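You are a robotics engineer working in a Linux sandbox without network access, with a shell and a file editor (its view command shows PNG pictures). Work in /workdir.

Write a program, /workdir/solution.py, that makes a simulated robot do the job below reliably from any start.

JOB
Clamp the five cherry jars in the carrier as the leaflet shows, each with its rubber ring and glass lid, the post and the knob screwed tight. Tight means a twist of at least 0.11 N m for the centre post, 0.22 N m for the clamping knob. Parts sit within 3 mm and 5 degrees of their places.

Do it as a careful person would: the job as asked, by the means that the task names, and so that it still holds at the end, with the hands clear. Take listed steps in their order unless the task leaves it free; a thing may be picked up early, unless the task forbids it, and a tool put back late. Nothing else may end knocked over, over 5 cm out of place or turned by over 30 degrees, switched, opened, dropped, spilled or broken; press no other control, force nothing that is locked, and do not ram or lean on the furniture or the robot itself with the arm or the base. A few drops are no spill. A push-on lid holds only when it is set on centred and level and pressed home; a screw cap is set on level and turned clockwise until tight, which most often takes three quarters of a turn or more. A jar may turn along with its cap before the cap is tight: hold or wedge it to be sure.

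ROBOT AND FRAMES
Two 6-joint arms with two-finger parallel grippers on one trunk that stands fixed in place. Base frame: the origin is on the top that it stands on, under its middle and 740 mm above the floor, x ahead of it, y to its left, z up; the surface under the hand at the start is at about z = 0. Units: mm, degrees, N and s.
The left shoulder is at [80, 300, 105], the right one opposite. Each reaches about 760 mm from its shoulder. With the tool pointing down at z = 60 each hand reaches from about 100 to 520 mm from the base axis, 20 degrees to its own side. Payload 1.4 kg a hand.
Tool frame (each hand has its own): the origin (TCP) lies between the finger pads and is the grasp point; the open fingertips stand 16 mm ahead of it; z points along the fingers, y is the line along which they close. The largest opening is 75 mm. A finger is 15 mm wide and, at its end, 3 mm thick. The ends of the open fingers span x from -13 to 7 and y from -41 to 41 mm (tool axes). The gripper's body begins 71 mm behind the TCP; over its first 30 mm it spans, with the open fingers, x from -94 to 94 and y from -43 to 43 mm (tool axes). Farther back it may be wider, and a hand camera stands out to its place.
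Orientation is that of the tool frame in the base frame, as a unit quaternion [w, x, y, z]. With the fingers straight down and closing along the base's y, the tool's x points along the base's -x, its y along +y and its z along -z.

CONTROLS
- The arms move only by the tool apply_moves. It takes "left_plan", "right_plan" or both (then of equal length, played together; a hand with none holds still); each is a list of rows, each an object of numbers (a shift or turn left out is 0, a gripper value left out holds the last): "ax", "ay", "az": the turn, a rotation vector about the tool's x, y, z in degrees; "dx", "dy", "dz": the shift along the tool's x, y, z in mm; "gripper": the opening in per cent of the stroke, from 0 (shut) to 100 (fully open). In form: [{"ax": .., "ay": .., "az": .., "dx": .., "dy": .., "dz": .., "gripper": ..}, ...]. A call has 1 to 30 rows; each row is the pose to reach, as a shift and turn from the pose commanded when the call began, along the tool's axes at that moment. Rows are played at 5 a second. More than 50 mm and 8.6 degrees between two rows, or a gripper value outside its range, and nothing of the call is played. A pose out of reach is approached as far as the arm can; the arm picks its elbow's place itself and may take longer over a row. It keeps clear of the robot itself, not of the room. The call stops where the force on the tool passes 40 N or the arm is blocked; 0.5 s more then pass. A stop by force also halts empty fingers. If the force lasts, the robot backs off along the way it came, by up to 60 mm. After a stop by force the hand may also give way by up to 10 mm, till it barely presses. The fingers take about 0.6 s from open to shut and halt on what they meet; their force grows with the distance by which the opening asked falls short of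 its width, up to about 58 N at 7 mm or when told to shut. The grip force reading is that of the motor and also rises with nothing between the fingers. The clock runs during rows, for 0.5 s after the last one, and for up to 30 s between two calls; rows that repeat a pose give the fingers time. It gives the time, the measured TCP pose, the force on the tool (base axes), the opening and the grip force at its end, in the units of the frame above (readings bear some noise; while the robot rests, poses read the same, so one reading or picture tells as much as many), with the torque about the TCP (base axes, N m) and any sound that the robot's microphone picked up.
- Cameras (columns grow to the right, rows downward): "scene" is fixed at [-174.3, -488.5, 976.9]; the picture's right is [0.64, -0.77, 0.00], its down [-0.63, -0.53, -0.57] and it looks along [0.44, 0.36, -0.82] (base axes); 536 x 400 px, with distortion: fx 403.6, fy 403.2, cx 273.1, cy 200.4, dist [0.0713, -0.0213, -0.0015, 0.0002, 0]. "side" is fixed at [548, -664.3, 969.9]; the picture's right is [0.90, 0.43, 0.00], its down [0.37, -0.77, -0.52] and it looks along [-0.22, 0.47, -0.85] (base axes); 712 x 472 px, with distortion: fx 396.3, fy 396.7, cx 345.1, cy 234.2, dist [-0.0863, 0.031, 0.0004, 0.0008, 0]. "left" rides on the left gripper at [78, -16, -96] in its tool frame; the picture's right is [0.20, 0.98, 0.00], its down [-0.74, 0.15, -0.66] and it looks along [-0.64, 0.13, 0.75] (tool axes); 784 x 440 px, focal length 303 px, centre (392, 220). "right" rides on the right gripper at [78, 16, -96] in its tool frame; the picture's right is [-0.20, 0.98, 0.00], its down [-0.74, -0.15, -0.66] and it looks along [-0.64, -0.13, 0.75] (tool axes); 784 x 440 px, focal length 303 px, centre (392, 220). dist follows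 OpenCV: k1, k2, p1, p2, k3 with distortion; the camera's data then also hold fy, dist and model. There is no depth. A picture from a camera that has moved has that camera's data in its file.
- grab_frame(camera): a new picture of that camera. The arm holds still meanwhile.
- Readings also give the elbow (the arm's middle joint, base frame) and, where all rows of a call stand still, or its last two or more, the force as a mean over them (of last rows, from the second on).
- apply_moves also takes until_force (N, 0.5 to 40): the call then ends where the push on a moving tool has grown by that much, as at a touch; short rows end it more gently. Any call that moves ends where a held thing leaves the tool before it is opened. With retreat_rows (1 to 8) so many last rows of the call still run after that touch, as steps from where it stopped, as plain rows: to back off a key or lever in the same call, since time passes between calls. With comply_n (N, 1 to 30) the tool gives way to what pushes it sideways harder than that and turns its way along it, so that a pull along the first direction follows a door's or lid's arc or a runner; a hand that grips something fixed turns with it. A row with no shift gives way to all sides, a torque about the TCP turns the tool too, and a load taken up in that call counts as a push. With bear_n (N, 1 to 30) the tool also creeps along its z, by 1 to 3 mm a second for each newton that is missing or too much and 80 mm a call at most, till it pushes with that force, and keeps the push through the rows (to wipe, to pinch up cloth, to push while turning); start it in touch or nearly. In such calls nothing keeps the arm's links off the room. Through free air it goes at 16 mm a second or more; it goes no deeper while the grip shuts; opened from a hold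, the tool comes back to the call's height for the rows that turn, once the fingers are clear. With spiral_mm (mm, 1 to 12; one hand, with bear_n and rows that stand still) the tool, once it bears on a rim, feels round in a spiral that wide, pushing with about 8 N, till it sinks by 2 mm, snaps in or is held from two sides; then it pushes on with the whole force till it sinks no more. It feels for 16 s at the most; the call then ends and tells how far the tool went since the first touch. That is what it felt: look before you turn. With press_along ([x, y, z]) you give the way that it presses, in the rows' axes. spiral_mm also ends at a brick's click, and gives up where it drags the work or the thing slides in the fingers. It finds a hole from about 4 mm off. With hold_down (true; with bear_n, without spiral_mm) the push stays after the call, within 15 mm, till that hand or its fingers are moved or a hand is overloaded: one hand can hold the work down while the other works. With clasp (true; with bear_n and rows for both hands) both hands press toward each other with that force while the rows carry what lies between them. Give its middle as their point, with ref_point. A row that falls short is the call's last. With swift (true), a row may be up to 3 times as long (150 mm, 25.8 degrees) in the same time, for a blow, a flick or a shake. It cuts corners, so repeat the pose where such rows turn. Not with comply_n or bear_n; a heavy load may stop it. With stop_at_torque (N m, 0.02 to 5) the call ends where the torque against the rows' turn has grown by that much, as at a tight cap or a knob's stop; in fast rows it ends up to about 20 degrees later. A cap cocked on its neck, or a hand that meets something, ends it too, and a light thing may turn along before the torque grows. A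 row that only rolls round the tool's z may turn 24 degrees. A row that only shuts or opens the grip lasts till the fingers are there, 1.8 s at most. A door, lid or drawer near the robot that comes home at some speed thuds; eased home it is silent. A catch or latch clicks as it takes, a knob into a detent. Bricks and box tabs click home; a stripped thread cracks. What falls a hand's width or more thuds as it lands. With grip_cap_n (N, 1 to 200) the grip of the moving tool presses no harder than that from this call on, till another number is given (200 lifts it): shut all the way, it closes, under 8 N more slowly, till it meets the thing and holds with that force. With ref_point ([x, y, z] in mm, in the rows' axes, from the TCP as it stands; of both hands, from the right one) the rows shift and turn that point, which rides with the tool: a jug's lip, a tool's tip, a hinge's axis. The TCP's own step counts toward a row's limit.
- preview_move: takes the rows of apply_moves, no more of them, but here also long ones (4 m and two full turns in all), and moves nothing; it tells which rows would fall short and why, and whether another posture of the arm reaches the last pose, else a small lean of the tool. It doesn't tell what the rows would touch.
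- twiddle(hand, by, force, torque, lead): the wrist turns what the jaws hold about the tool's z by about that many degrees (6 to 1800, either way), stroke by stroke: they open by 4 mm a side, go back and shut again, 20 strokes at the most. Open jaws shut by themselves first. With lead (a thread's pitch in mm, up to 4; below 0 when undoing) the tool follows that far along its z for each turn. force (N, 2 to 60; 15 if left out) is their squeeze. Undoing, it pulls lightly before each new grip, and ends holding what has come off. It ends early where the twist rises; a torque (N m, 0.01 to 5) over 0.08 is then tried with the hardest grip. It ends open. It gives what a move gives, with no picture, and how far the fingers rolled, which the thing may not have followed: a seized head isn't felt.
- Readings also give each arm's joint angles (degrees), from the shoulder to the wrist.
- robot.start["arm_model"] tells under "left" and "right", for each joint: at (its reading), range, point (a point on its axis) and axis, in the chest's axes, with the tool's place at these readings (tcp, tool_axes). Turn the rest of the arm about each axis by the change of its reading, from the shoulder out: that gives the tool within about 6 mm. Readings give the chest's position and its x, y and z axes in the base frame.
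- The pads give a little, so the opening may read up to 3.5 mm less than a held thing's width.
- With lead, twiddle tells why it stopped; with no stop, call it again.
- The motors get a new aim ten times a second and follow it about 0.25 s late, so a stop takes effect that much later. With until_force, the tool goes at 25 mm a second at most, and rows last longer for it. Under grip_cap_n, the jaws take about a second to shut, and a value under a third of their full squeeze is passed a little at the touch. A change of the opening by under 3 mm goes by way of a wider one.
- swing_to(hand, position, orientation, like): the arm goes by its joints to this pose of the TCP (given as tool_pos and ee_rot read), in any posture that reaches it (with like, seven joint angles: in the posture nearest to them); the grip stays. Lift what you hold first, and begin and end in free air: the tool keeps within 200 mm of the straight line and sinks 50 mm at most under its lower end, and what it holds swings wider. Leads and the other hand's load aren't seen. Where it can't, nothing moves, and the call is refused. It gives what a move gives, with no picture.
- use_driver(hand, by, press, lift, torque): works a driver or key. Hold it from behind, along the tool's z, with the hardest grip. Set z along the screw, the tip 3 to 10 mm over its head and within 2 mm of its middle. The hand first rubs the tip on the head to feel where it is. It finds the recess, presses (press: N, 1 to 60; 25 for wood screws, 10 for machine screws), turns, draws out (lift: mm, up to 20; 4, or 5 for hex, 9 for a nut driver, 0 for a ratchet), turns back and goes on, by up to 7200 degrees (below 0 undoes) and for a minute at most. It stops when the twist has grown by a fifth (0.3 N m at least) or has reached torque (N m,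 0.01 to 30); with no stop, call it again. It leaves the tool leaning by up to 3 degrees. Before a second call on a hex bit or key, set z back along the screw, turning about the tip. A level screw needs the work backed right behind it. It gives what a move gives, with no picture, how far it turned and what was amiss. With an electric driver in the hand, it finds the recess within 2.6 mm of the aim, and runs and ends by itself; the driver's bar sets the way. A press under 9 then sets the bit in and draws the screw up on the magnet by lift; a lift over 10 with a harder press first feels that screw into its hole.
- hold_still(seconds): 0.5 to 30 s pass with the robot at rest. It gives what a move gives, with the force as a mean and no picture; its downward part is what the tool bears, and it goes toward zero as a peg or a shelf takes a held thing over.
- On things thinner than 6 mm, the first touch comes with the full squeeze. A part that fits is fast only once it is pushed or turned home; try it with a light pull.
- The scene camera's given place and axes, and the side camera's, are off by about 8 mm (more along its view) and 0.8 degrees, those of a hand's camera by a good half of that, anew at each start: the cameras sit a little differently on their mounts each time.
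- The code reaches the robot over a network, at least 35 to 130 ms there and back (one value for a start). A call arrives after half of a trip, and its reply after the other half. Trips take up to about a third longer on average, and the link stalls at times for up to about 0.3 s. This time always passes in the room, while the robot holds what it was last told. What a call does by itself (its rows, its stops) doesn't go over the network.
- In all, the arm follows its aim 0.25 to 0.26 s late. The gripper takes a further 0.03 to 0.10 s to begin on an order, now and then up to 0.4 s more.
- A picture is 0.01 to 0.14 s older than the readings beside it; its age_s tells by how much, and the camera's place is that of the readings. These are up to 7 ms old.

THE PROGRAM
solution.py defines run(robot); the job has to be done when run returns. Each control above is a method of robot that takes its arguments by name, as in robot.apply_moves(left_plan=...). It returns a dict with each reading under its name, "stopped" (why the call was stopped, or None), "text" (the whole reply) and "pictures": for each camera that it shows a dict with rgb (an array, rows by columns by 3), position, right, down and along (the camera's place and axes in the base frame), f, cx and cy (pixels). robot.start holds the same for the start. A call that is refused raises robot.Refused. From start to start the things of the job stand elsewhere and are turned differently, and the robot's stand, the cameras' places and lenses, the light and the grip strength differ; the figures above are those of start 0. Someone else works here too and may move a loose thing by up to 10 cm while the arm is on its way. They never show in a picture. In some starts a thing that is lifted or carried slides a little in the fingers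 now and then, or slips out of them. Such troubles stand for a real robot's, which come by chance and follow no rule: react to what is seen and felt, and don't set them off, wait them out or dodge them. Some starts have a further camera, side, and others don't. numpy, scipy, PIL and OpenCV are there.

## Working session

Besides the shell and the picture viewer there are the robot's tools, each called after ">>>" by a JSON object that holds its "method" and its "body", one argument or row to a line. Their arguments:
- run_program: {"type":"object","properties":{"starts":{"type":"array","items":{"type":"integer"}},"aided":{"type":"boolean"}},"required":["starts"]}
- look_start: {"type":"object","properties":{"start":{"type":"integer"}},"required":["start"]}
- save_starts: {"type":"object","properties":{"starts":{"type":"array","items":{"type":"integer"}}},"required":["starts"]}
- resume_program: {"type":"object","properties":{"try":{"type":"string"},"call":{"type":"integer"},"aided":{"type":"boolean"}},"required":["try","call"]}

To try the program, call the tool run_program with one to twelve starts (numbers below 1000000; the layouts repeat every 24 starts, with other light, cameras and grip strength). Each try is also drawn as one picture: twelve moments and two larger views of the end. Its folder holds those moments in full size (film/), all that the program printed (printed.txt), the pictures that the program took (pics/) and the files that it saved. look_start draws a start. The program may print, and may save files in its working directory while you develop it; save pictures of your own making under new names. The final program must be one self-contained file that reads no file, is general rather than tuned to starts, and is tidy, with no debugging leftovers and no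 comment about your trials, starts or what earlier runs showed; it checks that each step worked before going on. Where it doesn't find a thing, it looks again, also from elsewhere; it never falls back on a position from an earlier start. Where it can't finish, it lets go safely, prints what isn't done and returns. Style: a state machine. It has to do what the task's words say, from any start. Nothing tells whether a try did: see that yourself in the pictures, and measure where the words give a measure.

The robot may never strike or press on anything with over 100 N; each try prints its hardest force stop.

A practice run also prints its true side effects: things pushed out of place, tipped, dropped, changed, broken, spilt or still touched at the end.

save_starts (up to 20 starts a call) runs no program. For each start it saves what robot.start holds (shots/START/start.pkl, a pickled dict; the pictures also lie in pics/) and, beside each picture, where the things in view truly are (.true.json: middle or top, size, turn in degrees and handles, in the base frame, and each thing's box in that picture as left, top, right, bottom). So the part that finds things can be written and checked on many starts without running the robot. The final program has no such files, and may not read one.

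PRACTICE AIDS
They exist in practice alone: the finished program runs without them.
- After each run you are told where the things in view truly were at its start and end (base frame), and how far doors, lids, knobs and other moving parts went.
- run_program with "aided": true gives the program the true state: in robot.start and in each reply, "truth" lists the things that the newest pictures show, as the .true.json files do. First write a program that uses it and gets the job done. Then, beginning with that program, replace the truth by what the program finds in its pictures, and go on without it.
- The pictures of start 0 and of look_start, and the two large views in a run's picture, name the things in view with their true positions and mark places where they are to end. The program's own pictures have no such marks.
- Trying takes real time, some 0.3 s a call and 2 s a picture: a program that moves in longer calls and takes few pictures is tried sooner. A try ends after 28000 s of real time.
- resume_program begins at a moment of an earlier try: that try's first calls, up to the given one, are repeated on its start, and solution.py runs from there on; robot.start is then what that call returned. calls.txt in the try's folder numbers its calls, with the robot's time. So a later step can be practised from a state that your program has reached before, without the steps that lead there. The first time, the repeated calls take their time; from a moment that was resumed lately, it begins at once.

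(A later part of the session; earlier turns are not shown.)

```bash
cd /workdir; cat src/d_picture.py src/e_belief.py
```

```text
# ---------------------------------------------------------------- pictures and outline fitting

FOCAL, CENTRE, SIZE = 303.2, np.array([391.5, 219.5]), np.array([784, 440])
MIRROR = np.diag([1., -1., 1., 1.])


def project(points):
    return points[..., :2] / np.maximum(points[..., 2:], 1) * FOCAL + CENTRE


def rays_of(pixels):
    return np.c_[(pixels - CENTRE) / FOCAL, np.ones(len(pixels))]


def sample(image, pixels):
    pixels = pixels.astype(np.float32)
    return cv2.remap(image, pixels[..., 0], pixels[..., 1], cv2.INTER_LINEAR)


def blurred(image, sigma):
    return cv2.GaussianBlur(image, (0, 0), sigma)


def ramp(x, zero, one):
    return np.clip((x - zero) / (one - zero), 0, 1)


# How much a pixel looks like each kind, from its log redness, blueness and lightness against the table's.
COLOURS = {
    "ring": lambda red, blue, light: ramp(red, .25, .85) * ramp(blue, -.1, -.28),
    "jar": lambda red, blue, light: ramp(red, .04, .36) * ramp(light, -.15, -.6) * ramp(blue, -.24, -.13),
    "lid": lambda red, blue, light: ramp(red, -.01, -.27) * ramp(blue, .25, .08),
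    "star": lambda red, blue, light: ramp(blue, .05, .68),
    "washer": lambda red, blue, light: ramp(blue, -.07, -.48) * ramp(red, .5, .35),
    "knob": lambda red, blue, light: ramp(light, -.5, -1.7) * ramp(np.abs(red), .45, .28) * ramp(blue, .4, .2),
    "stand": lambda red, blue, light: ramp(red, .03, .19) * ramp(red, .45, .3) * ramp(blue, 0, -.1) * ramp(blue, -.45, -.3),
}


class Picture:
    """A hand camera's picture, with the maps that outlines are matched against."""

    def __init__(self, rgb, table_tint=None):
        self.smooth = blurred(rgb.astype(np.float32), .7)
        log = np.log(self.smooth + 6)
        red, blue, light = log[..., 0] - log[..., 1], log[..., 2] - log[..., 1], log.mean(2)
        bright = light > np.percentile(light, 40)
        self.tint = np.array([np.median(red[bright]), np.median(blue[bright])])
        tint = self.tint if table_tint is None else table_tint.astype(np.float32)
        self.colour = red - tint[0], blue - tint[1], light - np.median(light[bright])
        self.hidden = np.zeros(light.shape, bool)
        root = blurred(np.log(self.smooth + 40), .6)
        gx, gy = cv2.Scharr(root, -1, 1, 0) / 32, cv2.Scharr(root, -1, 0, 1) / 32
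        energy = (gx ** 2 + gy ** 2).mean(2)
        floor = 5 * np.percentile(energy, 35) + 3e-5
        self.maps = {("edges", 0): np.dstack([(gx ** 2 - gy ** 2).mean(2), 2 * (gx * gy).mean(2)])
                     / (energy + floor)[..., None]}

    def map(self, kind, blur=0):
        """Likeness to a kind's colour, or for "edges" the doubled direction of the edges."""
        if (kind, blur) not in self.maps:
            self.maps[kind, blur] = blurred(self.map(kind), blur) if blur else COLOURS[kind](*self.colour)
        return self.maps[kind, blur]

    def shows(self, points):
        """Which points (camera frame) lie in the picture and beside the fingers."""
        pixels = project(points)
        inside = (points[:, 2] > 20) & (np.abs(pixels - CENTRE) < SIZE / 2 - 5).all(1)
        column, row = np.clip(pixels, 0, SIZE - 1).astype(int).T
        return inside & ~self.hidden[row, column]


class Outline:
    """The visible edge points of a kind at pose T in the camera frame; others are (kind, pose) that may hide it."""

    def __init__(self, picture, kind, T, others=()):
        self.picture, self.kind, self.T = picture, kind, T
        solids, eye = SOLIDS[kind], inv(T)[:3, 3]
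        edges = [solid.edges(eye) for solid in solids]
        points, tangents = (np.vstack(part) for part in zip(*edges))
        veiled = np.repeat([isinstance(solid, Plain) for solid in solids], [len(edge[0]) for edge in edges])
        index = np.flatnonzero(first_hit(solids, eye, points - eye) > 1 - .6 / norm(points - eye))
        whole = len(index)
        index = index[picture.shows(apply(T, points[index]))]
        for other, pose in others:
            rays = apply(T, points[index]) @ pose[:3, :3]
            index = index[first_hit(SOLIDS[other], inv(pose)[:3, 3], rays) > 1]
        self.share = len(index) / max(whole, 1)
        pixels = project(apply(T, points[index]))
        along = project(apply(T, points[index] + .1 * tangents[index])) - pixels
        normals = along[:, ::-1] * [1, -1] / (norm(along)[:, None] + 1e-9)
        behind, ahead = (np.isfinite(first_hit(solids, eye, rays_of(pixels + k * normals) @ T[:3, :3])) for k in (-.4, .4))
        normals[ahead & ~behind] *= -1
        keep = (behind != ahead) | ~veiled[index]
        self.index, self.points, self.pixels, self.normals = index[keep], points[index[keep]], pixels[keep], normals[keep]
        self.coloured = (behind != ahead)[keep] & (kind in COLOURS)
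        # From close by, the cherries look pale through a jar's thick foot.
        self.colourful = ramp(norm(eye), 210, 300) if kind == "jar" else 1

    def moved(self, steps, every=1):
        """Pixels of the points under each of several small steps (shift and turn in the thing's axes)."""
        points = self.points[::every]
        return project(apply(self.T, points + steps[:, None, :3] + np.cross(np.radians(steps[:, None, 3:]), points)))

    def edge_support(self, pixels, blur, every):
        normals = self.normals[::every]
        doubled = np.c_[normals[:, 0] ** 2 - normals[:, 1] ** 2, 2 * normals.prod(1)]
        return (sample(self.picture.map("edges", blur), pixels) * doubled).sum(2).mean(1)

    def support(self, pixels, blur, every=1):
        """How well the picture bears out the outline at these pixels: (edge, colour) between 0 and 1."""
        normals, coloured = self.normals[::every], self.coloured[::every]
        edge = self.edge_support(pixels, blur, every)
        if not coloured.any():
            return edge, edge
        likeness, reach = self.picture.map(self.kind, blur), max(blur, 2.) * normals[coloured]
        pixels = pixels[:, coloured]
        return edge, (sample(likeness, pixels - reach) - sample(likeness, pixels + reach)).mean(1)

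    def offsets(self, reach):
        """Distance along each normal to the picture's edge, and whether there is one."""
        steps = np.arange(-reach - 2, reach + 2.01, .5)
        line = self.pixels[:, None] + steps[:, None] * self.normals[:, None]
        along = (self.normals[:, ::-1] * [1, -1])[:, None]
        profile = sum(sample(self.picture.smooth, line + k * along) for k in (-1, 0, 1)) / 3
        slope = norm(profile[:, 2:] - profile[:, :-2])
        before, here, after = slope[:, 2:-4], slope[:, 3:-3], slope[:, 4:-2]
        merit = np.sqrt(here) * (here >= before) * (here >= after) * (here > 4) * np.exp(-.5 * (steps[4:-4] / reach) ** 2)
        if self.coloured.any():
            likeness = sample(self.picture.map(self.kind), line)
            fall = likeness[:, :-8] - likeness[:, 8:] + likeness[:, 2:-6] - likeness[:, 6:-2]
            merit = np.where(self.coloured[:, None], merit * np.where(fall > .25, fall, 0), merit)
        best = np.arange(len(merit)), merit.argmax(1)
        bend = np.minimum(before[best] - 2 * here[best] + after[best], -1e-6)
        return steps[4:-4][best[1]] + .25 * np.clip((before[best] - after[best]) / bend, -2, 2), merit[best] > 0

    def jacobian(self):
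        """Pixels that each point moves along its normal for a small step."""
        depth = apply(self.T, self.points)[:, 2:]
        push = np.c_[self.normals * FOCAL, -((self.pixels - CENTRE) * self.normals).sum(1)] / depth @ self.T[:3, :3]
        return np.c_[push, np.radians(np.cross(self.points, push))]


def root_of(covariance):
    values, vectors = np.linalg.eigh(covariance)
    return vectors * np.sqrt(np.maximum(values, 0))


def search(outline, root, seed):
    """Coarse to fine sampling for the best step; steps are root @ (standard normal draws).

    Seed 0 starts widely; any other starts narrowly, from the best of many draws.
    """
    rng = np.random.default_rng(seed)
    every = len(outline.points) // 120 + 1
    mean, spread = np.zeros(6), 1.3 * np.eye(6)
    if seed:
        draws = rng.normal(size=(3000, 6)) @ spread
        edge = outline.edge_support(outline.moved(draws @ root.T, every), 1, every)
        mean, spread = draws[edge.argmax()], .08 * spread
    for _ in range(9):
        draws = mean + rng.normal(size=(300, 6)) @ spread.T
        pixels = outline.moved(draws @ root.T, every)
        scatter = np.sqrt(pixels.var(0).mean())
        if scatter < .6:
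            break
        blur = int(2 ** np.clip(np.round(np.log2(scatter / 2.5)), 0, 3))
        edge, colour = outline.support(pixels, blur, every)
        elite = draws[np.argsort(.002 * norm(draws) ** 2 - edge - colour * outline.colourful)[:16]]
        mean = (elite[:4].mean(0) + elite.mean(0)) / 2
        spread = root_of(.8 * np.cov(elite.T) + .12 * spread @ spread.T)
    return root @ mean


class Fit:
    """Pose of a kind in a picture, from a guess T and its covariance in the thing's axes.

    step leads from T to the pose found; information and pull state what the picture alone says about the step.
    """

    EDGE_NOISE, COMMON_NOISE = .5, np.array([.2, .2, .3])

    def __init__(self, picture, kind, T, covariance, others=(), seed=0):
        self.edge = self.colour = self.surprise = self.agreement = 0.
        self.outline = Outline(picture, kind, T, others)
        if not self.in_view:
            return
        root = root_of(covariance)
        self.step = search(self.outline, root, seed)
        for reach in (3., 2.5, 2., 1.5, 1.5):
            self.outline = Outline(picture, kind, T @ pose_of(self.step), others)
            if not self.in_view:
                return
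            self.refine(root, reach)
        self.edge, self.colour = (score[0] for score in self.outline.support(self.outline.pixels[None], 0))
        self.colour = max(self.colour, .15 * (1 - self.outline.colourful))

    @property
    def quality(self):
        return min(self.edge, self.colour)

    @property
    def score(self):
        return self.edge + self.agreement - .01 * self.surprise ** 2 if self.in_view else 0.

    @property
    def in_view(self):
        return len(self.outline.points) > 20 and self.outline.share > .2

    @property
    def good(self):
        return self.edge > .45 and self.colour > .1 and self.agreement > .3 and self.surprise < 10 * self.agreement

    @property
    def absent(self):
        return self.outline.share > .6 and len(self.outline.points) > 20 and min(self.edge / .4, self.colour / .07) < 1

    def refine(self, root, reach):
        """One robust Gauss-Newton step; a common shift and swell of the outline are allowed for."""
        outline = self.outline
        offsets, found = outline.offsets(reach)
        own = outline.jacobian()
        vague = VAGUE.get(outline.kind, 1)
        J = np.c_[own, np.c_[outline.normals, outline.coloured] * self.COMMON_NOISE * vague]
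        wanted, miss = offsets + own @ self.step, offsets
        spacing = np.median(norm(np.diff(outline.pixels, axis=0)))
        for _ in range(3):
            weight = found * min(spacing / 5, 1) / (vague * self.EDGE_NOISE * (1 + (miss / (.6 * reach)) ** 2)) ** 2
            H, g = J.T @ (J * weight[:, None]), J.T @ (weight * wanted)
            common = np.linalg.inv(H[6:, 6:] + np.eye(3))
            self.information = H[:6, :6] - H[:6, 6:] @ common @ H[6:, :6]
            self.pull = g[:6] - H[:6, 6:] @ common @ g[6:]
            draw = np.linalg.solve(np.eye(6) + root.T @ self.information @ root, root.T @ self.pull)
            self.step = root @ draw
            miss = wanted - J @ np.r_[self.step, common @ (g[6:] - H[6:, :6] @ self.step)]
        self.surprise = norm(draw)
        self.agreement = np.mean(found & (np.abs(miss) < .7))


# ---------------------------------------------------------------- the hand's own fingers in its camera

FINGER_RIM = np.array([[5.29, 24.3, -59.53], [6.79, 22.54, -48.18], [6.62, 7.36, -11.44], [6.45, 2.75, 15.26],
                       [6.94, -.05, 15.62], [-4.44, -.04, 15.76], [-17.15, 0., 1.76], [-40.16, 1.53, -23.67],
                       [-50.96, 2.27, -35.73]])
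FINGER_ROOT = np.array([[7, 0, -72], [7, 25, -72], [-94, 0, -60], [-94, 25, -60], [-70, 0, -48]])
PALM = np.array([[x, y, z] for x in (-94, 9) for y in (-62, 62) for z in (-66, -90)])


def nominal_mount(hand):
    return CAMERA if hand == "right" else MIRROR @ CAMERA @ np.diag([-1., 1., 1., 1.])


def finger_mask(mount, gap):
    """The pixels that the hand covers in its own camera."""
    mask = np.zeros(SIZE[::-1], np.uint8)
    finger = np.vstack([FINGER_RIM, FINGER_ROOT]) + [0, gap / 2, 0]
    for part in (finger[2:8], finger[[0, 1, 2, 7, 8, 9, 10, 11, 12, 13]], PALM):
        for side in (1, -1):
            pixels = project(apply(inv(mount), part * [1, side, 1]))
            cv2.fillConvexPoly(mask, cv2.convexHull(np.round(pixels).astype(np.int32)), 1)
    return cv2.dilate(mask, np.ones((9, 9), np.uint8)) > 0


def find_mount(hand, images, gap):
    """Where the camera truly sits on the hand, from the outline of the open fingers."""
    grey = np.mean([np.log(blurred(rgb.mean(2, np.float32), .7) + 20) for rgb in images], 0)
    rim = FINGER_RIM + [0, gap / 2, 0]
    lines = [segment(*(rim[i:i + 2] * [1, side, 1])[::side], 2.2) for side in (1, -1) for i in range(1, len(rim) - 1)]
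    points, tangents = (np.vstack(part) for part in zip(*lines))

    def pixels(mounts, along=0.):
        return project(apply(inv(mounts), points + along * tangents))

    nominal = nominal_mount(hand)
    along = pixels(nominal, .01) - pixels(nominal)
    normals = along[:, ::-1] * [-1, 1] / norm(along)[:, None]
    mounts = shift(*np.reshape(np.meshgrid(*[np.arange(-16, 16.1, 1.5)] * 3), (3, -1))) @ nominal
    soft, at = blurred(grey, 1.5), pixels(mounts)
    contrast = (sample(soft, at + 3 * normals) - sample(soft, at - 3 * normals)).mean(1)
    error = difference(mounts[contrast.argmax()], nominal)
    prior = np.diag(1 / np.array([6, 6, 6, .35, .35, .35]) ** 2)
    for reach in (6, 4, 3, 2, 2, 2):
        at = pixels(nudged(nominal, error))
        steps = np.arange(-reach - 1, reach + 1.01, .25)
        profile = np.exp(sample(grey, at[:, None] + steps[:, None] * normals[:, None]))
        slope = profile[:, 4:] - profile[:, :-4]
        peak = np.maximum(slope - .8 * slope.max(1, keepdims=True), 0) + 1e-9
        offsets = peak @ steps[2:-2] / peak.sum(1)
        J = np.stack([((pixels(nudged(nominal, error + .01 * d)) - at) * normals).sum(1) / .01 for d in np.eye(6)], 1)
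        weight = (slope.max(1) > 12) / (.3 * (1 + (3 * offsets / reach) ** 2)) ** 2
        error += np.linalg.solve(J.T @ (J * weight[:, None]) + prior, J.T @ (weight * offsets) - prior @ error)
    return nudged(nominal, error)


# ---------------------------------------------------------------- what is believed about arms and things

class Belief:
    """Kalman filter over small errors. Each owner has some slots and takes its corrections itself."""

    def __init__(self):
        self.covariance = np.zeros((0, 0))
        self.owners = []

    def enrol(self, owner, count):
        self.owners.append(owner)
        self.covariance = np.pad(self.covariance, (0, count))
        return np.arange(len(self.covariance) - count, len(self.covariance))

    def dismiss(self, owner):
        self.owners.remove(owner)
        self.covariance = np.delete(np.delete(self.covariance, owner.slots, 0), owner.slots, 1)
        for other in self.owners:
            other.slots = other.slots - len(owner.slots) * (other.slots[0] > owner.slots[0])

    def age(self, slots, keep, noise):
        """Keep so much of the old errors in these slots and add new ones."""
        self.covariance[slots] *= keep
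        self.covariance[:, slots] *= keep
        self.covariance[np.ix_(slots, slots)] += noise

    def spread(self, A):
        return A @ self.covariance @ A.T

    def update(self, A, information, pull):
        cross = self.covariance @ A.T
        gain = cross @ np.linalg.inv(np.eye(len(A)) + information @ A @ cross)
        self.covariance -= gain @ information @ cross.T
        self.covariance = (self.covariance + self.covariance.T) / 2
        correction = gain @ pull
        for owner in self.owners:
            owner.correct(correction[owner.slots])


class Arm:
    """Where a tool truly is, given its motors' readings."""

    # Joint zeros, joint gains, sag under weight, shift and tilt of the base, shift of the tool, and a passing rest.
    ZERO, GAIN, SAG, BASE, TOOL, REST = (slice(6 * i, 6 * i + 6) for i in range(6))
    MEAN = np.array([0, .45, .5, .5, 0, 0, 0, 0, 0, 0, -.3, 0, 0, 0, 0, 0, 0, 0,
                     3, 0, -.5, 0, -.9, 0, 0, 0, 0, 0, 0, 0, 0, 0, 0, 0, 0, 0])
    SIGMA = np.array([.6, .6, .7, 2.2, 2, 2.2, .15, .3, .3, .3, .3, .2, 0, .5, .5, 1, 1.5, 0,
                      12, 8, 2.5, .25, .4, 0, .7, .7, .9, .15, .15, .1, .7, .7, .7, .22, .22, .18])
    USUAL = np.array([0., 24.7, 75., 80., 0., 0.])

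    def __init__(self, belief, hand):
        self.belief, self.hand, self.errors = belief, hand, self.MEAN.astype(float)
        self.slots = belief.enrol(self, len(self.MEAN))
        self.q, self.gap, self.bears, self.held = self.USUAL, 75., 0., None
        self.mount, self.tints, self.barred = nominal_mount(hand), [], np.zeros((0, 6))
        self.usual_levers = self.levers(self.USUAL)
        belief.age(self.slots, 0, np.diag(self.SIGMA ** 2))

    def trust_usual_posture(self):
        """The readings are about right for the TCP's place in the usual posture."""
        read = forward(self.hand, self.USUAL)
        A = (adjoint(shift(*-read[:3, 3])) @ self.jacobian(self.USUAL))[:3]
        self.belief.update(A, np.eye(3) / 2.5 ** 2, (read - self.true_pose(self.USUAL))[:3, 3] / 2.5 ** 2)

    def correct(self, correction):
        self.errors = self.errors + correction

    def axes(self, q):
        """Direction of each joint's axis, a point on it, and the tool's pose."""
        frames = links(self.hand, q)
        directions = [sign * frame[..., :3, axis] for frame, axis, sign
                      in zip(frames, (Z, Y, Y, Y, X, Z), (1, 1, 1, 1, -1, -1))]
        return np.stack(directions, -2), np.stack([frame[..., :3, 3] for frame in frames[:6]], -2), frames[6]

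    def levers(self, q):
        """Lever of the hand's weight about each joint, in units of 300 mm."""
        directions, origins, tool = self.axes(q)
        return np.cross(apply(tool, np.array([[-40., 0., -90.]])) - origins, directions)[..., 2] / 300

    def terms(self, q):
        return np.ones_like(q), np.radians(q - self.USUAL), self.levers(q) - self.usual_levers

    def joint_errors(self, q):
        return sum(term * self.errors[part] for term, part in zip(self.terms(q), (self.ZERO, self.GAIN, self.SAG)))

    def outer_errors(self):
        """Small poses before and after the chain of joints."""
        base = shift(*base_of(self.hand))
        return base @ pose_of(self.errors[self.BASE]) @ inv(base), pose_of(self.errors[self.TOOL] + self.errors[self.REST])

    def true_links(self, q):
        before, after = self.outer_errors()
        frames = [before @ frame for frame in links(self.hand, q + self.joint_errors(q))]
        return frames[:6] + [frames[6] @ after]

    def true_pose(self, q):
        return self.true_links(q)[6]

    def joints_for(self, T):
        """The readings at which the tool truly is at T."""
        before, after = self.outer_errors()
        q = inverse(self.hand, inv(before) @ T @ inv(after))
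        return q - self.joint_errors(q - self.errors[self.ZERO])

    @property
    def pose(self):
        return self.true_pose(self.q)

    @property
    def camera(self):
        return self.pose @ self.mount

    def jacobian(self, q=None):
        q = self.q if q is None else q
        directions, origins, tool = self.axes(q)
        turns = np.c_[np.radians(np.cross(origins, directions)), directions].T
        J = np.zeros((6, len(self.belief.covariance)))
        J[:, self.slots] = np.hstack([turns * term for term in self.terms(q)]
                                     + [adjoint(shift(*base_of(self.hand))), adjoint(tool), adjoint(tool)])
        return J

    def bar(self):
        """Keep away from the present posture from now on."""
        self.barred = np.vstack([self.barred, self.q])

    def moved_to(self, q):
        keep = np.exp(-norm(q - self.q) / 20 - .02)
        self.errors[self.REST] *= keep
        self.belief.age(self.slots[self.REST], keep, np.diag((1 - keep ** 2) * self.SIGMA[self.REST] ** 2))
        self.q = q


class Thing:
    """A part or other object; its pose is kept in the frame of what carries it (None for the table)."""

    def __init__(self, belief, kind, pose, sigma, parent=None):
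        self.belief, self.kind = belief, kind
        self.slots = belief.enrol(self, 6)
        self.credit, self.tumbles = 0., 0
        self.seen = self.strayed = self.placed = False
        self.put(pose, sigma, parent)

    def put(self, local, sigma, parent=None, fallen=False):
        """Start afresh at a pose in the parent's frame; sigma is along the parent's axes.

        A fallen thing is one that may lie anyhow and on anything.
        """
        self.local, self.parent, self.fallen = local, parent, fallen
        self.belief.age(self.slots, 0, self.noise(sigma))

    def noise(self, sigma):
        A = np.kron(np.eye(2), self.local[:3, :3].T)
        return A @ np.diag(np.square(sigma)) @ A.T

    def loosen(self, sigma):
        self.belief.age(self.slots, 1, self.noise(sigma))

    def correct(self, correction):
        self.local = self.local @ pose_of(correction)

    @property
    def pose(self):
        return self.local if self.parent is None else self.parent.pose @ self.local

    @property
    def at(self):
        return self.pose[:3, 3]

    @property
    def lost(self):
        return self.fallen and self.credit < .5

    def jacobian(self):
        J = np.zeros((6, len(self.belief.covariance))) if self.parent is None else self.parent.jacobian()
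        J[:, self.slots] += adjoint(self.pose)
        return J
```

```bash
cd /workdir; cat src/f_scene.py; cat src/f_tfallen.py
```

```text
# ---------------------------------------------------------------- finding and following things in pictures

TABLE_STEP, TABLE_CORNER, TABLE_SIZE = 2.5, np.array([-120., -900.]), (370, 720)

# Per kind: height at which it shows best from above, inner and outer radius there, radius that tells its turn.
FOOTPRINTS = {"carrier": (22, 28, 34, POCKET_RADIUS), "ring": (2, 23, 29, 33), "lid": (9, 0, 27, 0),
              "star": (6, 0, 22, 45), "jar": (45, 0, 24, 0), "washer": (7, 0, 12, 0), "knob": (17, 0, 17, 0),
              "stand": (10, 0, 26, 0)}
# Spots on a ring's tab, beside and beyond it, and last on the ring's wall, with their weights.
TAB_SPOTS = np.array([[x, y, 1.5, 1 / 9] for x in (31, 33, 35) for y in (-4, 0, 4)]
                     + [[x, y, 1.5, -1 / 6] for x, y in ((32, -8), (35, -8), (32, 8), (35, 8), (42, -3), (42, 3))]
                     + [[25.75, 0, 3, 0]])


def flat(xy, yaw=0.):
    """Sigma of a thing that stays level on what it stands on."""
    return [xy, xy, 0, 0, 0, yaw]


def from_above(image, camera, height):
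    """The image laid onto a level plane, with x along its columns and y along its rows."""
    plane = inv(camera)[:3] @ np.array([[TABLE_STEP, 0, TABLE_CORNER[0]], [0, TABLE_STEP, TABLE_CORNER[1]],
                                        [0, 0, height], [0, 0, 1]])
    lens = np.array([[FOCAL, 0, CENTRE[0]], [0, FOCAL, CENTRE[1]], [0, 0, 1]])
    laid = cv2.warpPerspective(image, lens @ plane, TABLE_SIZE, flags=cv2.INTER_LINEAR | cv2.WARP_INVERSE_MAP)
    depth = plane[2, 0] * np.arange(TABLE_SIZE[0]) + plane[2, 1] * np.arange(TABLE_SIZE[1])[:, None] + plane[2, 2]
    return laid * ((depth > 40) & (depth < 640))


def band(inner, outer):
    """Averaging kernel over a circular band, and the direction of each of its cells."""
    reach = int(outer / TABLE_STEP) + 1
    y, x = np.mgrid[-reach:reach + 1, -reach:reach + 1] * TABLE_STEP
    cells = (np.hypot(x, y) >= inner) & (np.hypot(x, y) <= outer)
    return cells / cells.sum(), np.arctan2(y, x)


def candidates(picture, camera, kind, floor):
    """Poses at which the picture suggests a thing of this kind standing on that level, best first."""
    height, inner, outer, turn_radius = FOOTPRINTS[kind]
    kernel, direction = band(inner, outer)
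    yaws = np.arange(0, PERIOD[kind], 4.) if turn_radius else np.zeros(1)
    spokes = polar(turn_radius / TABLE_STEP, yaws[:, None] + np.arange(0, 360, PERIOD[kind] or 360)).transpose(1, 2, 0)
    if kind == "carrier":
        laid = from_above(np.log(picture.smooth.mean(2) + 40), camera, floor + height)
        gx, gy = cv2.Scharr(laid, -1, 1, 0) / 32, cv2.Scharr(laid, -1, 0, 1) / 32
        energy = gx ** 2 + gy ** 2 + 3e-4
        laid = (cv2.filter2D((gx ** 2 - gy ** 2) / energy, -1, kernel * np.cos(2 * direction))
                + cv2.filter2D(2 * gx * gy / energy, -1, kernel * np.sin(2 * direction)))
        laid = cv2.dilate(laid, np.ones((3, 3), np.uint8))
        response = np.max([np.mean([np.roll(laid, -np.round(spoke[::-1]).astype(int), (0, 1)) for spoke in five], 0)
                           for five in spokes], 0)
    else:
        laid = from_above(picture.map(kind) * ~picture.hidden, camera, floor + height)
        response = cv2.filter2D(laid, -1, kernel) - cv2.filter2D(laid, -1, band(outer + 5, outer + 12)[0])
    response = blurred(response, 1)
    peaks = np.argwhere((response == cv2.dilate(response, np.ones((17, 17), np.uint8))) & (response > .2))
    for row, column in sorted(peaks, key=lambda peak: -response[tuple(peak)])[:2 + 2 * COUNT[kind]]:
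        yaw = yaws[sample(laid, spokes + [column, row]).sum(1).argmax()]
        yield upright([*(TABLE_CORNER + TABLE_STEP * np.array([column, row])), floor], yaw)


LEAFLET_LEAN, LEAFLET_STEP = 29.5, 4.
# The leaflet's drawings: across, up, radius, darkness.
LEAFLET_BLOTS = [(-101, 52, 37, .5), (101, 52, 34, 1), (-152, 130, 28, .4), (-50, 133, 29, .6), (50, 112, 18, .6),
                 (152, 112, 16, .5), (150, 145, 11, 1.5), (-152, 222, 31, .6), (-52, 212, 23, .4), (50, 220, 28, .4),
                 (150, 220, 28, .3)] + [(across, 289, 9, .6) for across in range(-190, 90, 14)]


def find_leaflet(views):
    """Pose of the leaflet's lower edge, from (picture, camera pose) pairs."""
    up, across = np.mgrid[0:308:LEAFLET_STEP, -212:213:LEAFLET_STEP]
    pattern = np.max([darkness * (np.hypot(across - a, up - b) < radius) for a, b, radius, darkness in LEAFLET_BLOTS], 0)
    pattern = blurred(pattern.astype(np.float32), 1)
    pattern -= blurred(pattern, 6)
    maps = []
    for picture, camera in views:
        light, shown = np.clip(picture.colour[2], -1.5, .3), (~picture.hidden).astype(np.float32)
        maps.append((np.dstack([blurred(light, 1), shown]), inv(camera)))
    lens = np.array([[FOCAL, 0, CENTRE[0]], [0, FOCAL, CENTRE[1]], [0, 0, 1]])
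    grid = np.array([[0, 0, 0], [-LEAFLET_STEP, 0, 720], [0, LEAFLET_STEP, 0], [0, 0, 1]])

    def best_at(x, yaw):
        frame, total = upright([x, 0, 0], yaw), 0
        for image, view in maps:
            plane = view[:3] @ frame @ turn(Y, LEAFLET_LEAN) @ grid
            laid = cv2.warpPerspective(image, lens @ plane, (361, len(up)), flags=cv2.INTER_LINEAR | cv2.WARP_INVERSE_MAP)
            shown = (laid[..., 1] > .99) & (plane[2, 0] * np.arange(361) + plane[2, 1] * up[:, :1] / LEAFLET_STEP + plane[2, 2] > 60)
            shown = shown.astype(np.float32)
            total += shown * np.clip(blurred(laid[..., 0] * shown, 6) / (blurred(shown, 6) + 1e-6) - laid[..., 0], -.3, .3)
        scores = cv2.matchTemplate(total, pattern, cv2.TM_CCORR)[0]
        return scores.max() * (1 - .01 * abs(yaw)), x, yaw, frame @ shift(y=720 - 212 - LEAFLET_STEP * scores.argmax())
    best = max((best_at(x, 0) for x in range(400, 760, 12)), key=lambda hit: hit[0])
    for step in (2, 1):
        best = max((best_at(best[1] + 4 * step * i, best[2] + 2 * step * j) for i in (-1, 0, 1) for j in (-1, 0, 1)), key=lambda hit: hit[0])
    return best[3]


def to_easel(leaflet, points):
    """Distance, or a little less, from points to the wedge that the leaflet stands as."""
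    x, y, z = np.moveaxis(apply(inv(leaflet), points), -1, 0)
    sine, cosine = polar(1, LEAFLET_LEAN)[::-1]
    return np.maximum.reduce([z * sine - x * cosine - 4, np.abs(y) - 216, z - 275, x - 260])


class Scene:
    """The arms and things as far as the hand cameras have shown them."""

    def __init__(self):
        self.belief = Belief()
        self.arms = {hand: Arm(self.belief, hand) for hand in SIDE}
        for arm in self.arms.values():
            arm.trust_usual_posture()
        self.things, self.leaflet, self.rack = [], None, np.zeros((0, 4))

    def all(self, kind):
        return [thing for thing in self.things if thing.kind == kind]

    def one(self, kind):
        return next(iter(self.all(kind)), None)

    def wall(self):
        """How far ahead there is room for certain."""
        return max([690.] + [thing.at[0] + 45 for thing in self.things])

    def add(self, kind, pose, sigma, parent=None):
        self.things.append(Thing(self.belief, kind, pose, sigma, parent))
        return self.things[-1]

    def forget(self, thing):
        for child in [other for other in self.things if other.parent is thing]:
            self.forget(child)
        self.things.remove(thing)
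        self.belief.dismiss(thing)

    def picture_of(self, arm, rgb):
        picture = Picture(rgb, np.median(arm.tints, 0) if arm.tints else None)
        picture.hidden = finger_mask(arm.mount, arm.gap)
        return picture

    def link(self, arm, thing):
        """Matrix from the filter's errors to the step of a thing against the arm's camera."""
        return adjoint(inv(thing.pose)) @ (thing.jacobian() - arm.jacobian())

    def fit(self, camera, picture, kind, pose, covariance, skip=None, seed=0):
        view = inv(camera)
        T = view @ pose
        middle, size = apply(T, np.array([[0, 0, HEIGHT[kind] / 2]]))[0], np.hypot(RADIUS[kind], HEIGHT[kind] / 2)
        others = []
        for other in self.things:
            if other is not skip and other.credit > .5:
                place = view @ other.pose
                centre = apply(place, np.array([[0, 0, HEIGHT[other.kind] / 2]]))[0]
                reach = np.hypot(RADIUS[other.kind], HEIGHT[other.kind] / 2)
                along = np.clip(centre @ middle / (middle @ middle), 0, 1)
                if norm(centre - along * middle) < reach + size * along:
                    others.append((other.kind, place))
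        return Fit(picture, kind, T, covariance, others, seed)

    def accept(self, arm, thing, fit):
        self.belief.update(self.link(arm, thing), fit.information, fit.pull)
        thing.credit = min(max(thing.credit, 0) + 2 * fit.quality * fit.outline.share, 4)
        thing.seen = True
        if thing.kind == "ring":
            self.find_tab(arm, fit.outline.picture, thing)

    def find_tab(self, arm, picture, ring):
        """Turn a ring to where the picture shows its tab; in the hand it can have turned only a little."""
        angles = np.arange(-25., 26) if ring is arm.held else np.arange(-180., 180)
        points = apply(inv(arm.camera) @ ring.pose @ turn(Z, angles), TAB_SPOTS[:, :3])
        shown = picture.shows(points.reshape(-1, 3)).reshape(len(angles), -1).all(1)
        red, blue = (sample(colour, project(points)) for colour in picture.colour[:2])
        wall = max(np.percentile(red[:, -1], 70), .75)
        scores = ramp(red, .6 * wall, .9 * wall) * ramp(blue, -.1, -.28) @ TAB_SPOTS[:, 3] * shown
        best = angles[scores.argmax()]
        if scores.max() > max(.65, scores[np.abs(wrap(angles - best)) > 25].max(initial=0) + .25):
            angle = best + np.average(wrap(angles - best), weights=np.maximum(scores - .75 * scores.max(), 0))
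            if abs(angle) > 2.5:
                ring.local = ring.local @ turn(Z, angle)
                ring.loosen(flat(0, 2))

    def measure(self, arm, picture, thing, doubt=None):
        """Fit a thing where it is expected, or within doubt (a covariance) of there if that fits clearly better."""
        covariance = self.belief.spread(self.link(arm, thing))
        fit = self.fit(arm.camera, picture, thing.kind, thing.pose, covariance, thing)
        if doubt is not None and fit.in_view:
            rivals = [self.fit(arm.camera, picture, thing.kind, thing.pose, covariance + doubt, thing, seed) for seed in range(8)]
            rival = max(rivals, key=lambda rival: rival.score * rival.good)
            if rival.good and rival.score > fit.score + .22:
                self.belief.age(thing.slots, 1, doubt)
                fit, thing.strayed = rival, norm(rival.step * [1, 1, 1, .6, .6, 0]) > 1.5
        if fit.good:
            self.accept(arm, thing, fit)
        elif fit.absent:
            thing.credit = min(thing.credit, 2 if doubt is None else 0) - 200 / max(norm(fit.outline.T[:3, 3]), 200)

    def follow(self, arm, picture, doubts={}):
        """Measure all known things in the picture, the ones that show best first."""
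        distance = {thing: norm(thing.at - arm.camera[:3, 3]) for thing in self.things}
        for thing in sorted(self.things, key=lambda thing: (distance[thing] - RADIUS[thing.kind]) * TRICKY.get(thing.kind, 1)):
            thing.seen = thing.strayed = False
            if (shows_well(arm.camera, thing.at) or distance[thing] < 200) and not thing.lost:
                self.measure(arm, picture, thing, doubts.get(thing))

    def sight(self, arm, picture, kind):
        """Guess and fit for each thing of a kind that stands loose in the picture and was not seen there yet."""
        floors = [0.] if kind != "ring" else [RACK_HEIGHT] if self.leaflet is None else [RACK_HEIGHT, 0.]
        for floor in floors:
            for pose in candidates(picture, arm.camera, kind, floor):
                taken = any(thing.seen and overlap(kind, pose, thing) for thing in self.things)
                if not taken and self.possible(arm, pose[:3, 3]):
                    doubt = np.add(flat(7 if kind == "jar" else 4, 4 * bool(PERIOD[kind])), [0, 0, 4, 1, 1, 0])
                    stale = next((thing for thing in self.all(kind) if overlap(kind, pose, thing)), None)
                    fit = self.fit(arm.camera, picture, kind, pose, np.diag(doubt ** 2), stale)
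                    if fit.good and fit.outline.share > .5:
                        yield pose, fit

    def discover(self, arm, picture, kinds):
        """Add the things of these kinds that the picture shows and that are not known yet."""
        for kind in kinds:
            for pose, fit in self.sight(arm, picture, kind):
                self.accept(arm, self.add(kind, pose, unplaced(kind)), fit)

    def missed(self, kind):
        """The loose things of a kind that the pictures no longer bear out."""
        return [thing for thing in self.all(kind)
                if thing.credit < .5 and not (thing.seen or thing.placed or isinstance(thing.parent, Arm))]

    def refind(self, arm, picture):
        """Take what stands in a new place for the nearest thing of its kind that is missed."""
        for kind in FOOTPRINTS:
            known = self.all(kind)
            if len(known) >= COUNT[kind] and not self.missed(kind) or any(thing.lost for thing in known):
                continue
            for pose, fit in self.sight(arm, picture, kind):
                there = [thing for thing in self.all(kind) if overlap(kind, pose, thing)]
                if not there and len(self.all(kind)) < COUNT[kind]:
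                    there = [self.add(kind, pose, unplaced(kind))]
                thing = min(there or self.missed(kind), key=lambda thing: norm(thing.at - pose[:3, 3]), default=None)
                if thing and not (thing.placed or thing.fallen or thing is arm.held):
                    self.move(thing, pose)
                    self.accept(arm, thing, fit)

    def move(self, thing, pose):
        """Put a thing elsewhere on the table; what it carries is taken to have turned as little as may be."""
        change = yaw_of(pose) - yaw_of(thing.pose)
        for child in [other for other in self.things if other.parent is thing]:
            child.local = turn(Z, wrap(change, PERIOD[thing.kind] or 1) - change) @ child.local
        thing.put(pose, unplaced(thing.kind))

    def possible(self, arm, point):
        """Whether a place is within reach, in good view, and clear of the robot's feet and the leaflet."""
        reach = min(norm((point - base_of(hand))[:2]) for hand in SIDE)
        ray = np.linspace(arm.camera[:3, 3], point, 30)
        return (70 < reach < 720 and norm(point[:2]) > 65 and shows_well(arm.camera, point)
                and (self.leaflet is None or to_easel(self.leaflet, ray).min() > 0))

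    def prune(self, spare=0):
        """Forget the loose things that are least borne out where they overlap others or are too many."""
        kept = []
        for thing in sorted(self.things, key=lambda thing: (thing.parent is None, -thing.credit)):
            many = sum(other.kind == thing.kind for other in kept) >= COUNT[thing.kind] + spare * (thing.credit > 0)
            clash = any(overlap(thing.kind, thing.pose, other) for other in kept if other.parent is None)
            if thing.parent is None and (many or clash):
                self.forget(thing)
            else:
                kept.append(thing)

    def survey(self, shots):
        """Build the scene from (arm, joint angles, image): find the things, then measure them all afresh."""
        start = self.belief.covariance.copy()
        for arm in self.arms.values():
            images = [rgb for owner, _, rgb in shots if owner is arm]
            arm.tints, arm.mount = [Picture(rgb).tint for rgb in images], find_mount(arm.hand, images, arm.gap)
        for arm, q, rgb in shots:
            arm.moved_to(q)
            picture = self.picture_of(arm, rgb)
            self.follow(arm, picture)
            self.discover(arm, picture, FOOTPRINTS)
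            self.prune(spare=3)
        self.leaflet = find_leaflet((self.picture_of(arm, rgb), arm.true_pose(q) @ arm.mount) for arm, q, rgb in shots)
        for thing in [thing for thing in self.things if to_easel(self.leaflet, thing.at[None])[0] < -10]:
            self.forget(thing)
        self.prune(spare=1)
        self.belief.covariance = np.pad(start / 2, (0, len(self.belief.covariance) - len(start)))
        for thing in self.things:
            thing.put(thing.local, flat(8, 3 * bool(PERIOD[thing.kind])))
            thing.credit = min(thing.credit, .6)
        for arm, q, rgb in shots:
            arm.moved_to(q)
            self.follow(arm, self.picture_of(arm, rgb))
        self.prune()
        rings = np.array(sorted((ring.at for ring in self.all("ring")), key=lambda at: at[1]))
        if len(rings) > 1:
            along = (rings[-1] - rings[0]) / norm(rings[-1] - rings[0])
            self.rack = np.array([[*at[:2], 19, RACK_HEIGHT]
                                  for at in segment(rings[0] - 30 * along, rings[-1] + 30 * along, 10)[0]])


def unplaced(kind):
    return np.add(flat(50, 30 * bool(PERIOD[kind])), [0, 0, .1, .05, .05, 0])


def shows_well(camera, point):
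    """Whether a place is near enough, and seen steeply enough, to be measured."""
    ray = point - camera[:3, 3]
    return norm(ray) < 540 and -ray[2] > .3 * norm(ray) and ray @ camera[:3, 2] > 0


def overlap(kind, pose, thing):
    """Whether a thing of this kind at this pose would stand in another one's place."""
    radii = [min(RADIUS[k], 30) if k == "star" else RADIUS[k] for k in (kind, thing.kind)]
    return norm((pose[:3, 3] - thing.at)[:2]) < .8 * sum(radii) and thing.at[2] < 40


# ---------------------------------------------------------------- finding a thing that has fallen

REVERSIBLE = ("ring", "lid", "washer")
ASKEW = 4.5


class Shot(NamedTuple):
    arm: Arm
    gap: float
    camera: np.ndarray
    rgb: np.ndarray


class View(NamedTuple):
    """A picture, its camera's pose, and its maps (edges and colour) of what no known thing accounts for."""
    picture: Picture
    camera: np.ndarray
    maps: np.ndarray


def view_for(scene, thing, shot):
    picture, view = scene.picture_of(shot.arm, shot.rgb), inv(shot.camera)
    picture.hidden = finger_mask(shot.arm.mount, shot.gap)
    known = picture.hidden.astype(np.uint8)
    lookalikes = [apply(other.pose, skin(other.kind) * 1.1) for other in scene.all(thing.kind)
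                  if other is not thing and other.credit > .5]
    if thing.kind in ("post", "washer"):
        lookalikes += [np.c_[column[:2] + polar(30, np.arange(0, 360, 45)).T, np.full(8, 8)] for column in scene.rack]
        sheet, tile = scene.leaflet @ turn(Y, LEAFLET_LEAN), np.array([[0, y, z] for y in (-35, 35) for z in (-35, 35)])
        lookalikes += [apply(sheet, tile + [0, y, z]) for y in range(-190, 191, 63) for z in range(25, 300, 63)]
    for points in lookalikes:
        if apply(view, points)[:, 2].min() > 20:
            cv2.fillConvexPoly(known, cv2.convexHull(project(apply(view, points)).astype(np.int32)), 1)
    edges = picture.map("edges") * (1 - known[..., None])
    if thing.kind not in COLOURS:
        return View(picture, shot.camera, np.dstack([edges, 0 * known]))
    colour = picture.map(thing.kind) * (1 - known)
    return View(picture, shot.camera, np.dstack([edges * cv2.dilate(colour, np.ones((7, 7)))[..., None], colour]))


def probes(kind):
    """A sample of a kind's edge points as seen from along its x, and their tangents."""
    if kind == "post":
        edges = [segment([0, side * radius, low], [0, side * radius, high], 2)
                 for side in (1, -1) for radius, low, high in ((9.9, 0, 79), (3.65, 79, 124))]
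        edges += [segment([0, -9, z], [0, 9, z], 2) for z in (0, 79)]
    else:
        edges = [solid.edges(np.array([1e3, 0, 0])) for solid in SOLIDS[kind]]
    points, tangents = (np.vstack(part) for part in zip(*edges))
    chosen = np.linspace(0, len(points) - 1, 48).astype(int)
    return points[chosen], tangents[chosen]


def guesses(thing, view, rng, count=8000):
    """Poses near where the thing was lost that have one of their edges along an edge in the picture."""
    kind, (points, tangents), eye = thing.kind, probes(thing.kind), view.camera[:3, 3]
    edges = blurred(view.maps[..., :2], 1 if kind in COLOURS else 3)
    telling = norm(edges).ravel().astype(float) ** 3 + 1e-12
    rows, columns = np.unravel_index(rng.choice(telling.size, 10 * count, p=telling / telling.sum()), SIZE[::-1])
    pixels, along = np.c_[columns, rows], polar(1, bearing(edges[rows, columns]) / 2 + 90).T
    rays, onward = (rays_of(at) @ view.camera[:3, :3].T for at in (pixels, pixels + along))
    heights = rng.uniform(0, 1, len(rays)) ** 1.5 * 130
    spots = eye + rays * ((eye[2] - heights) / np.maximum(-rays[:, 2], .01))[:, None]
    near = np.flatnonzero(norm((spots - thing.at)[:, :2]) < rng.uniform(100, 240, len(spots)))[:3 * count]
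    spots, planes, probe = spots[near], np.cross(rays, onward)[near], rng.integers(len(points), size=len(near))
    tilts = rng.uniform(*((72, 108) if kind == "post" else (0, 180)), len(near)) * (rng.random(len(near)) > .2)
    leaning = turn(Y, tilts) @ turn(Z, rng.uniform(0, 360, len(near)))
    edge = (leaning[:, :3, :3] @ tangents[probe, :, None])[..., 0]
    cosines = -planes[:, 2] * edge[:, 2] / (norm(planes[:, :2]) * norm(edge[:, :2]) + 1e-12)
    yaws = bearing(planes) - bearing(edge) + np.degrees(np.arccos(np.clip(cosines, -1, 1))) * rng.choice((-1, 1), len(near))
    poses = shift(*spots.T) @ turn(Z, yaws) @ leaning @ shift(*-points[probe].T)
    lowest = apply(poses, points)[..., 2].min(1)
    return poses[(lowest > -5) & (lowest < (30 if kind == "post" else 130))][:count]


def rating(kind, poses, views, blur):
    """How well edges and colour bear out each pose; nothing can lie under the table's top."""
    points, tangents = probes(kind)
    total = np.minimum(apply(poses, points)[..., 2].min(1) + 3, 0)
    for view in views:
        T = inv(view.camera) @ poses
        if kind not in ("ring", "star"):
            T = T @ turn(Z, bearing(inv(T)[:, :3, 3]))
        pixels = project(apply(T, points))
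        x, y = np.moveaxis(project(apply(T, points + tangents)) - pixels, -1, 0)
        straight, skew, colour = np.moveaxis(sample(blurred(view.maps, blur), pixels), -1, 0)
        total += ((straight * (y * y - x * x) - 2 * skew * x * y) / (x * x + y * y + 1e-6) + colour / 2).mean(1)
    return total


def likely_poses(thing, views):
    """The few best poses, bred from many guesses in ever finer steps."""
    rng, kind = np.random.default_rng(0), thing.kind
    poses = np.vstack([guesses(thing, view, rng) for view in views])
    if len(poses) < 6:
        return []
    ratings = np.hstack([rating(kind, part, views, 4) for part in np.array_split(poses, 6)])
    middle, scale = shift(z=HEIGHT[kind] / 2), np.repeat([1, 75 / max(RADIUS[kind], HEIGHT[kind] / 2)], 3)
    for keep, size in ((500, 6), (300, 5), (150, 4), (80, 3), (40, 2.2), (20, 1.6), (10, 1.2)):
        steps = rng.normal(size=(24, 6)) * rng.uniform(.2, 1, (24, 1)) * size * scale
        steps = middle @ np.array([np.eye(4), *map(pose_of, steps)]) @ inv(middle)
        poses = poses[np.argsort(-ratings)]
        cells = np.round((poses @ middle)[:, :3, 3] / (20 if kind == "post" else 3))
        broods = poses[np.sort(np.unique(cells, axis=0, return_index=True)[1])[:keep], None] @ steps
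        table = rating(kind, broods.reshape(-1, 4, 4), views, size / 1.5).reshape(broods.shape[:2])
        poses, ratings = broods[np.arange(len(broods)), table.argmax(1)], table.max(1)
    return list(poses)


def polished(scene, thing, pose, views):
    """Score and pose after fitting a guess to all views together; two at least must bear it out."""
    sigma = np.array([2.5, 2.5, 2.5, 4, 4, 15 if thing.kind == "post" else 4])
    for strict in (False, thing.kind not in COLOURS):
        fits = [scene.fit(view.camera, view.picture, thing.kind, pose, np.diag(sigma ** 2), thing) for view in views]
        fits = [fit for fit in fits if fit.in_view and fit.good and fit.agreement > .6 * strict]
        if len(fits) < 2:
            return 0, pose
        information = sum((fit.information for fit in fits), np.diag(1 / sigma ** 2))
        pose = pose @ pose_of(np.linalg.solve(information, sum(fit.pull for fit in fits)))
    rivals = [other.at for other in scene.all(thing.kind) if other is not thing and other.credit > .5]
    vacant = to_easel(scene.leaflet, pose[None, :3, 3])[0] > 5 and all(norm(at - pose[:3, 3]) > 25 for at in rivals)
    vivid = thing.kind == "jar" or np.mean([fit.colour for fit in fits]) > .47
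    return vacant * vivid * sum(fit.score * np.sqrt(fit.outline.share) for fit in fits), pose


def locate(scene, thing, shots):
    """Find a thing that may lie anyhow from several shots, and tell whether that worked."""
    kind, views = thing.kind, [view_for(scene, thing, shot) for shot in shots]
    poses = likely_poses(thing, views)
    if kind in FOOTPRINTS:
        poses += [pose for view in views[-2:] for pose in candidates(view.picture, view.camera, kind, 0)]
    flip = shift(z=HEIGHT[kind]) @ turn(X, 180)
    if kind in ("knob", "star"):
        poses += [pose @ flip for pose in poses]
    score, pose = max((polished(scene, thing, pose, views) for pose in poses), key=lambda hit: hit[0], default=(0, None))
    if not score:
        return False
    if kind in REVERSIBLE and tilt_of(pose) > 90:
        pose = pose @ flip
    if tilt_of(pose) > ASKEW or pose[2, 3] > 4:
        thing.put(pose, [2.5, 2.5, 2.5, 4, 4, 4], fallen=True)
    else:
        thing.put(upright([*pose[:2, 3], 0], yaw_of(pose)), flat(3, 5 * bool(PERIOD[kind])))
    thing.credit = 2
    return True
```

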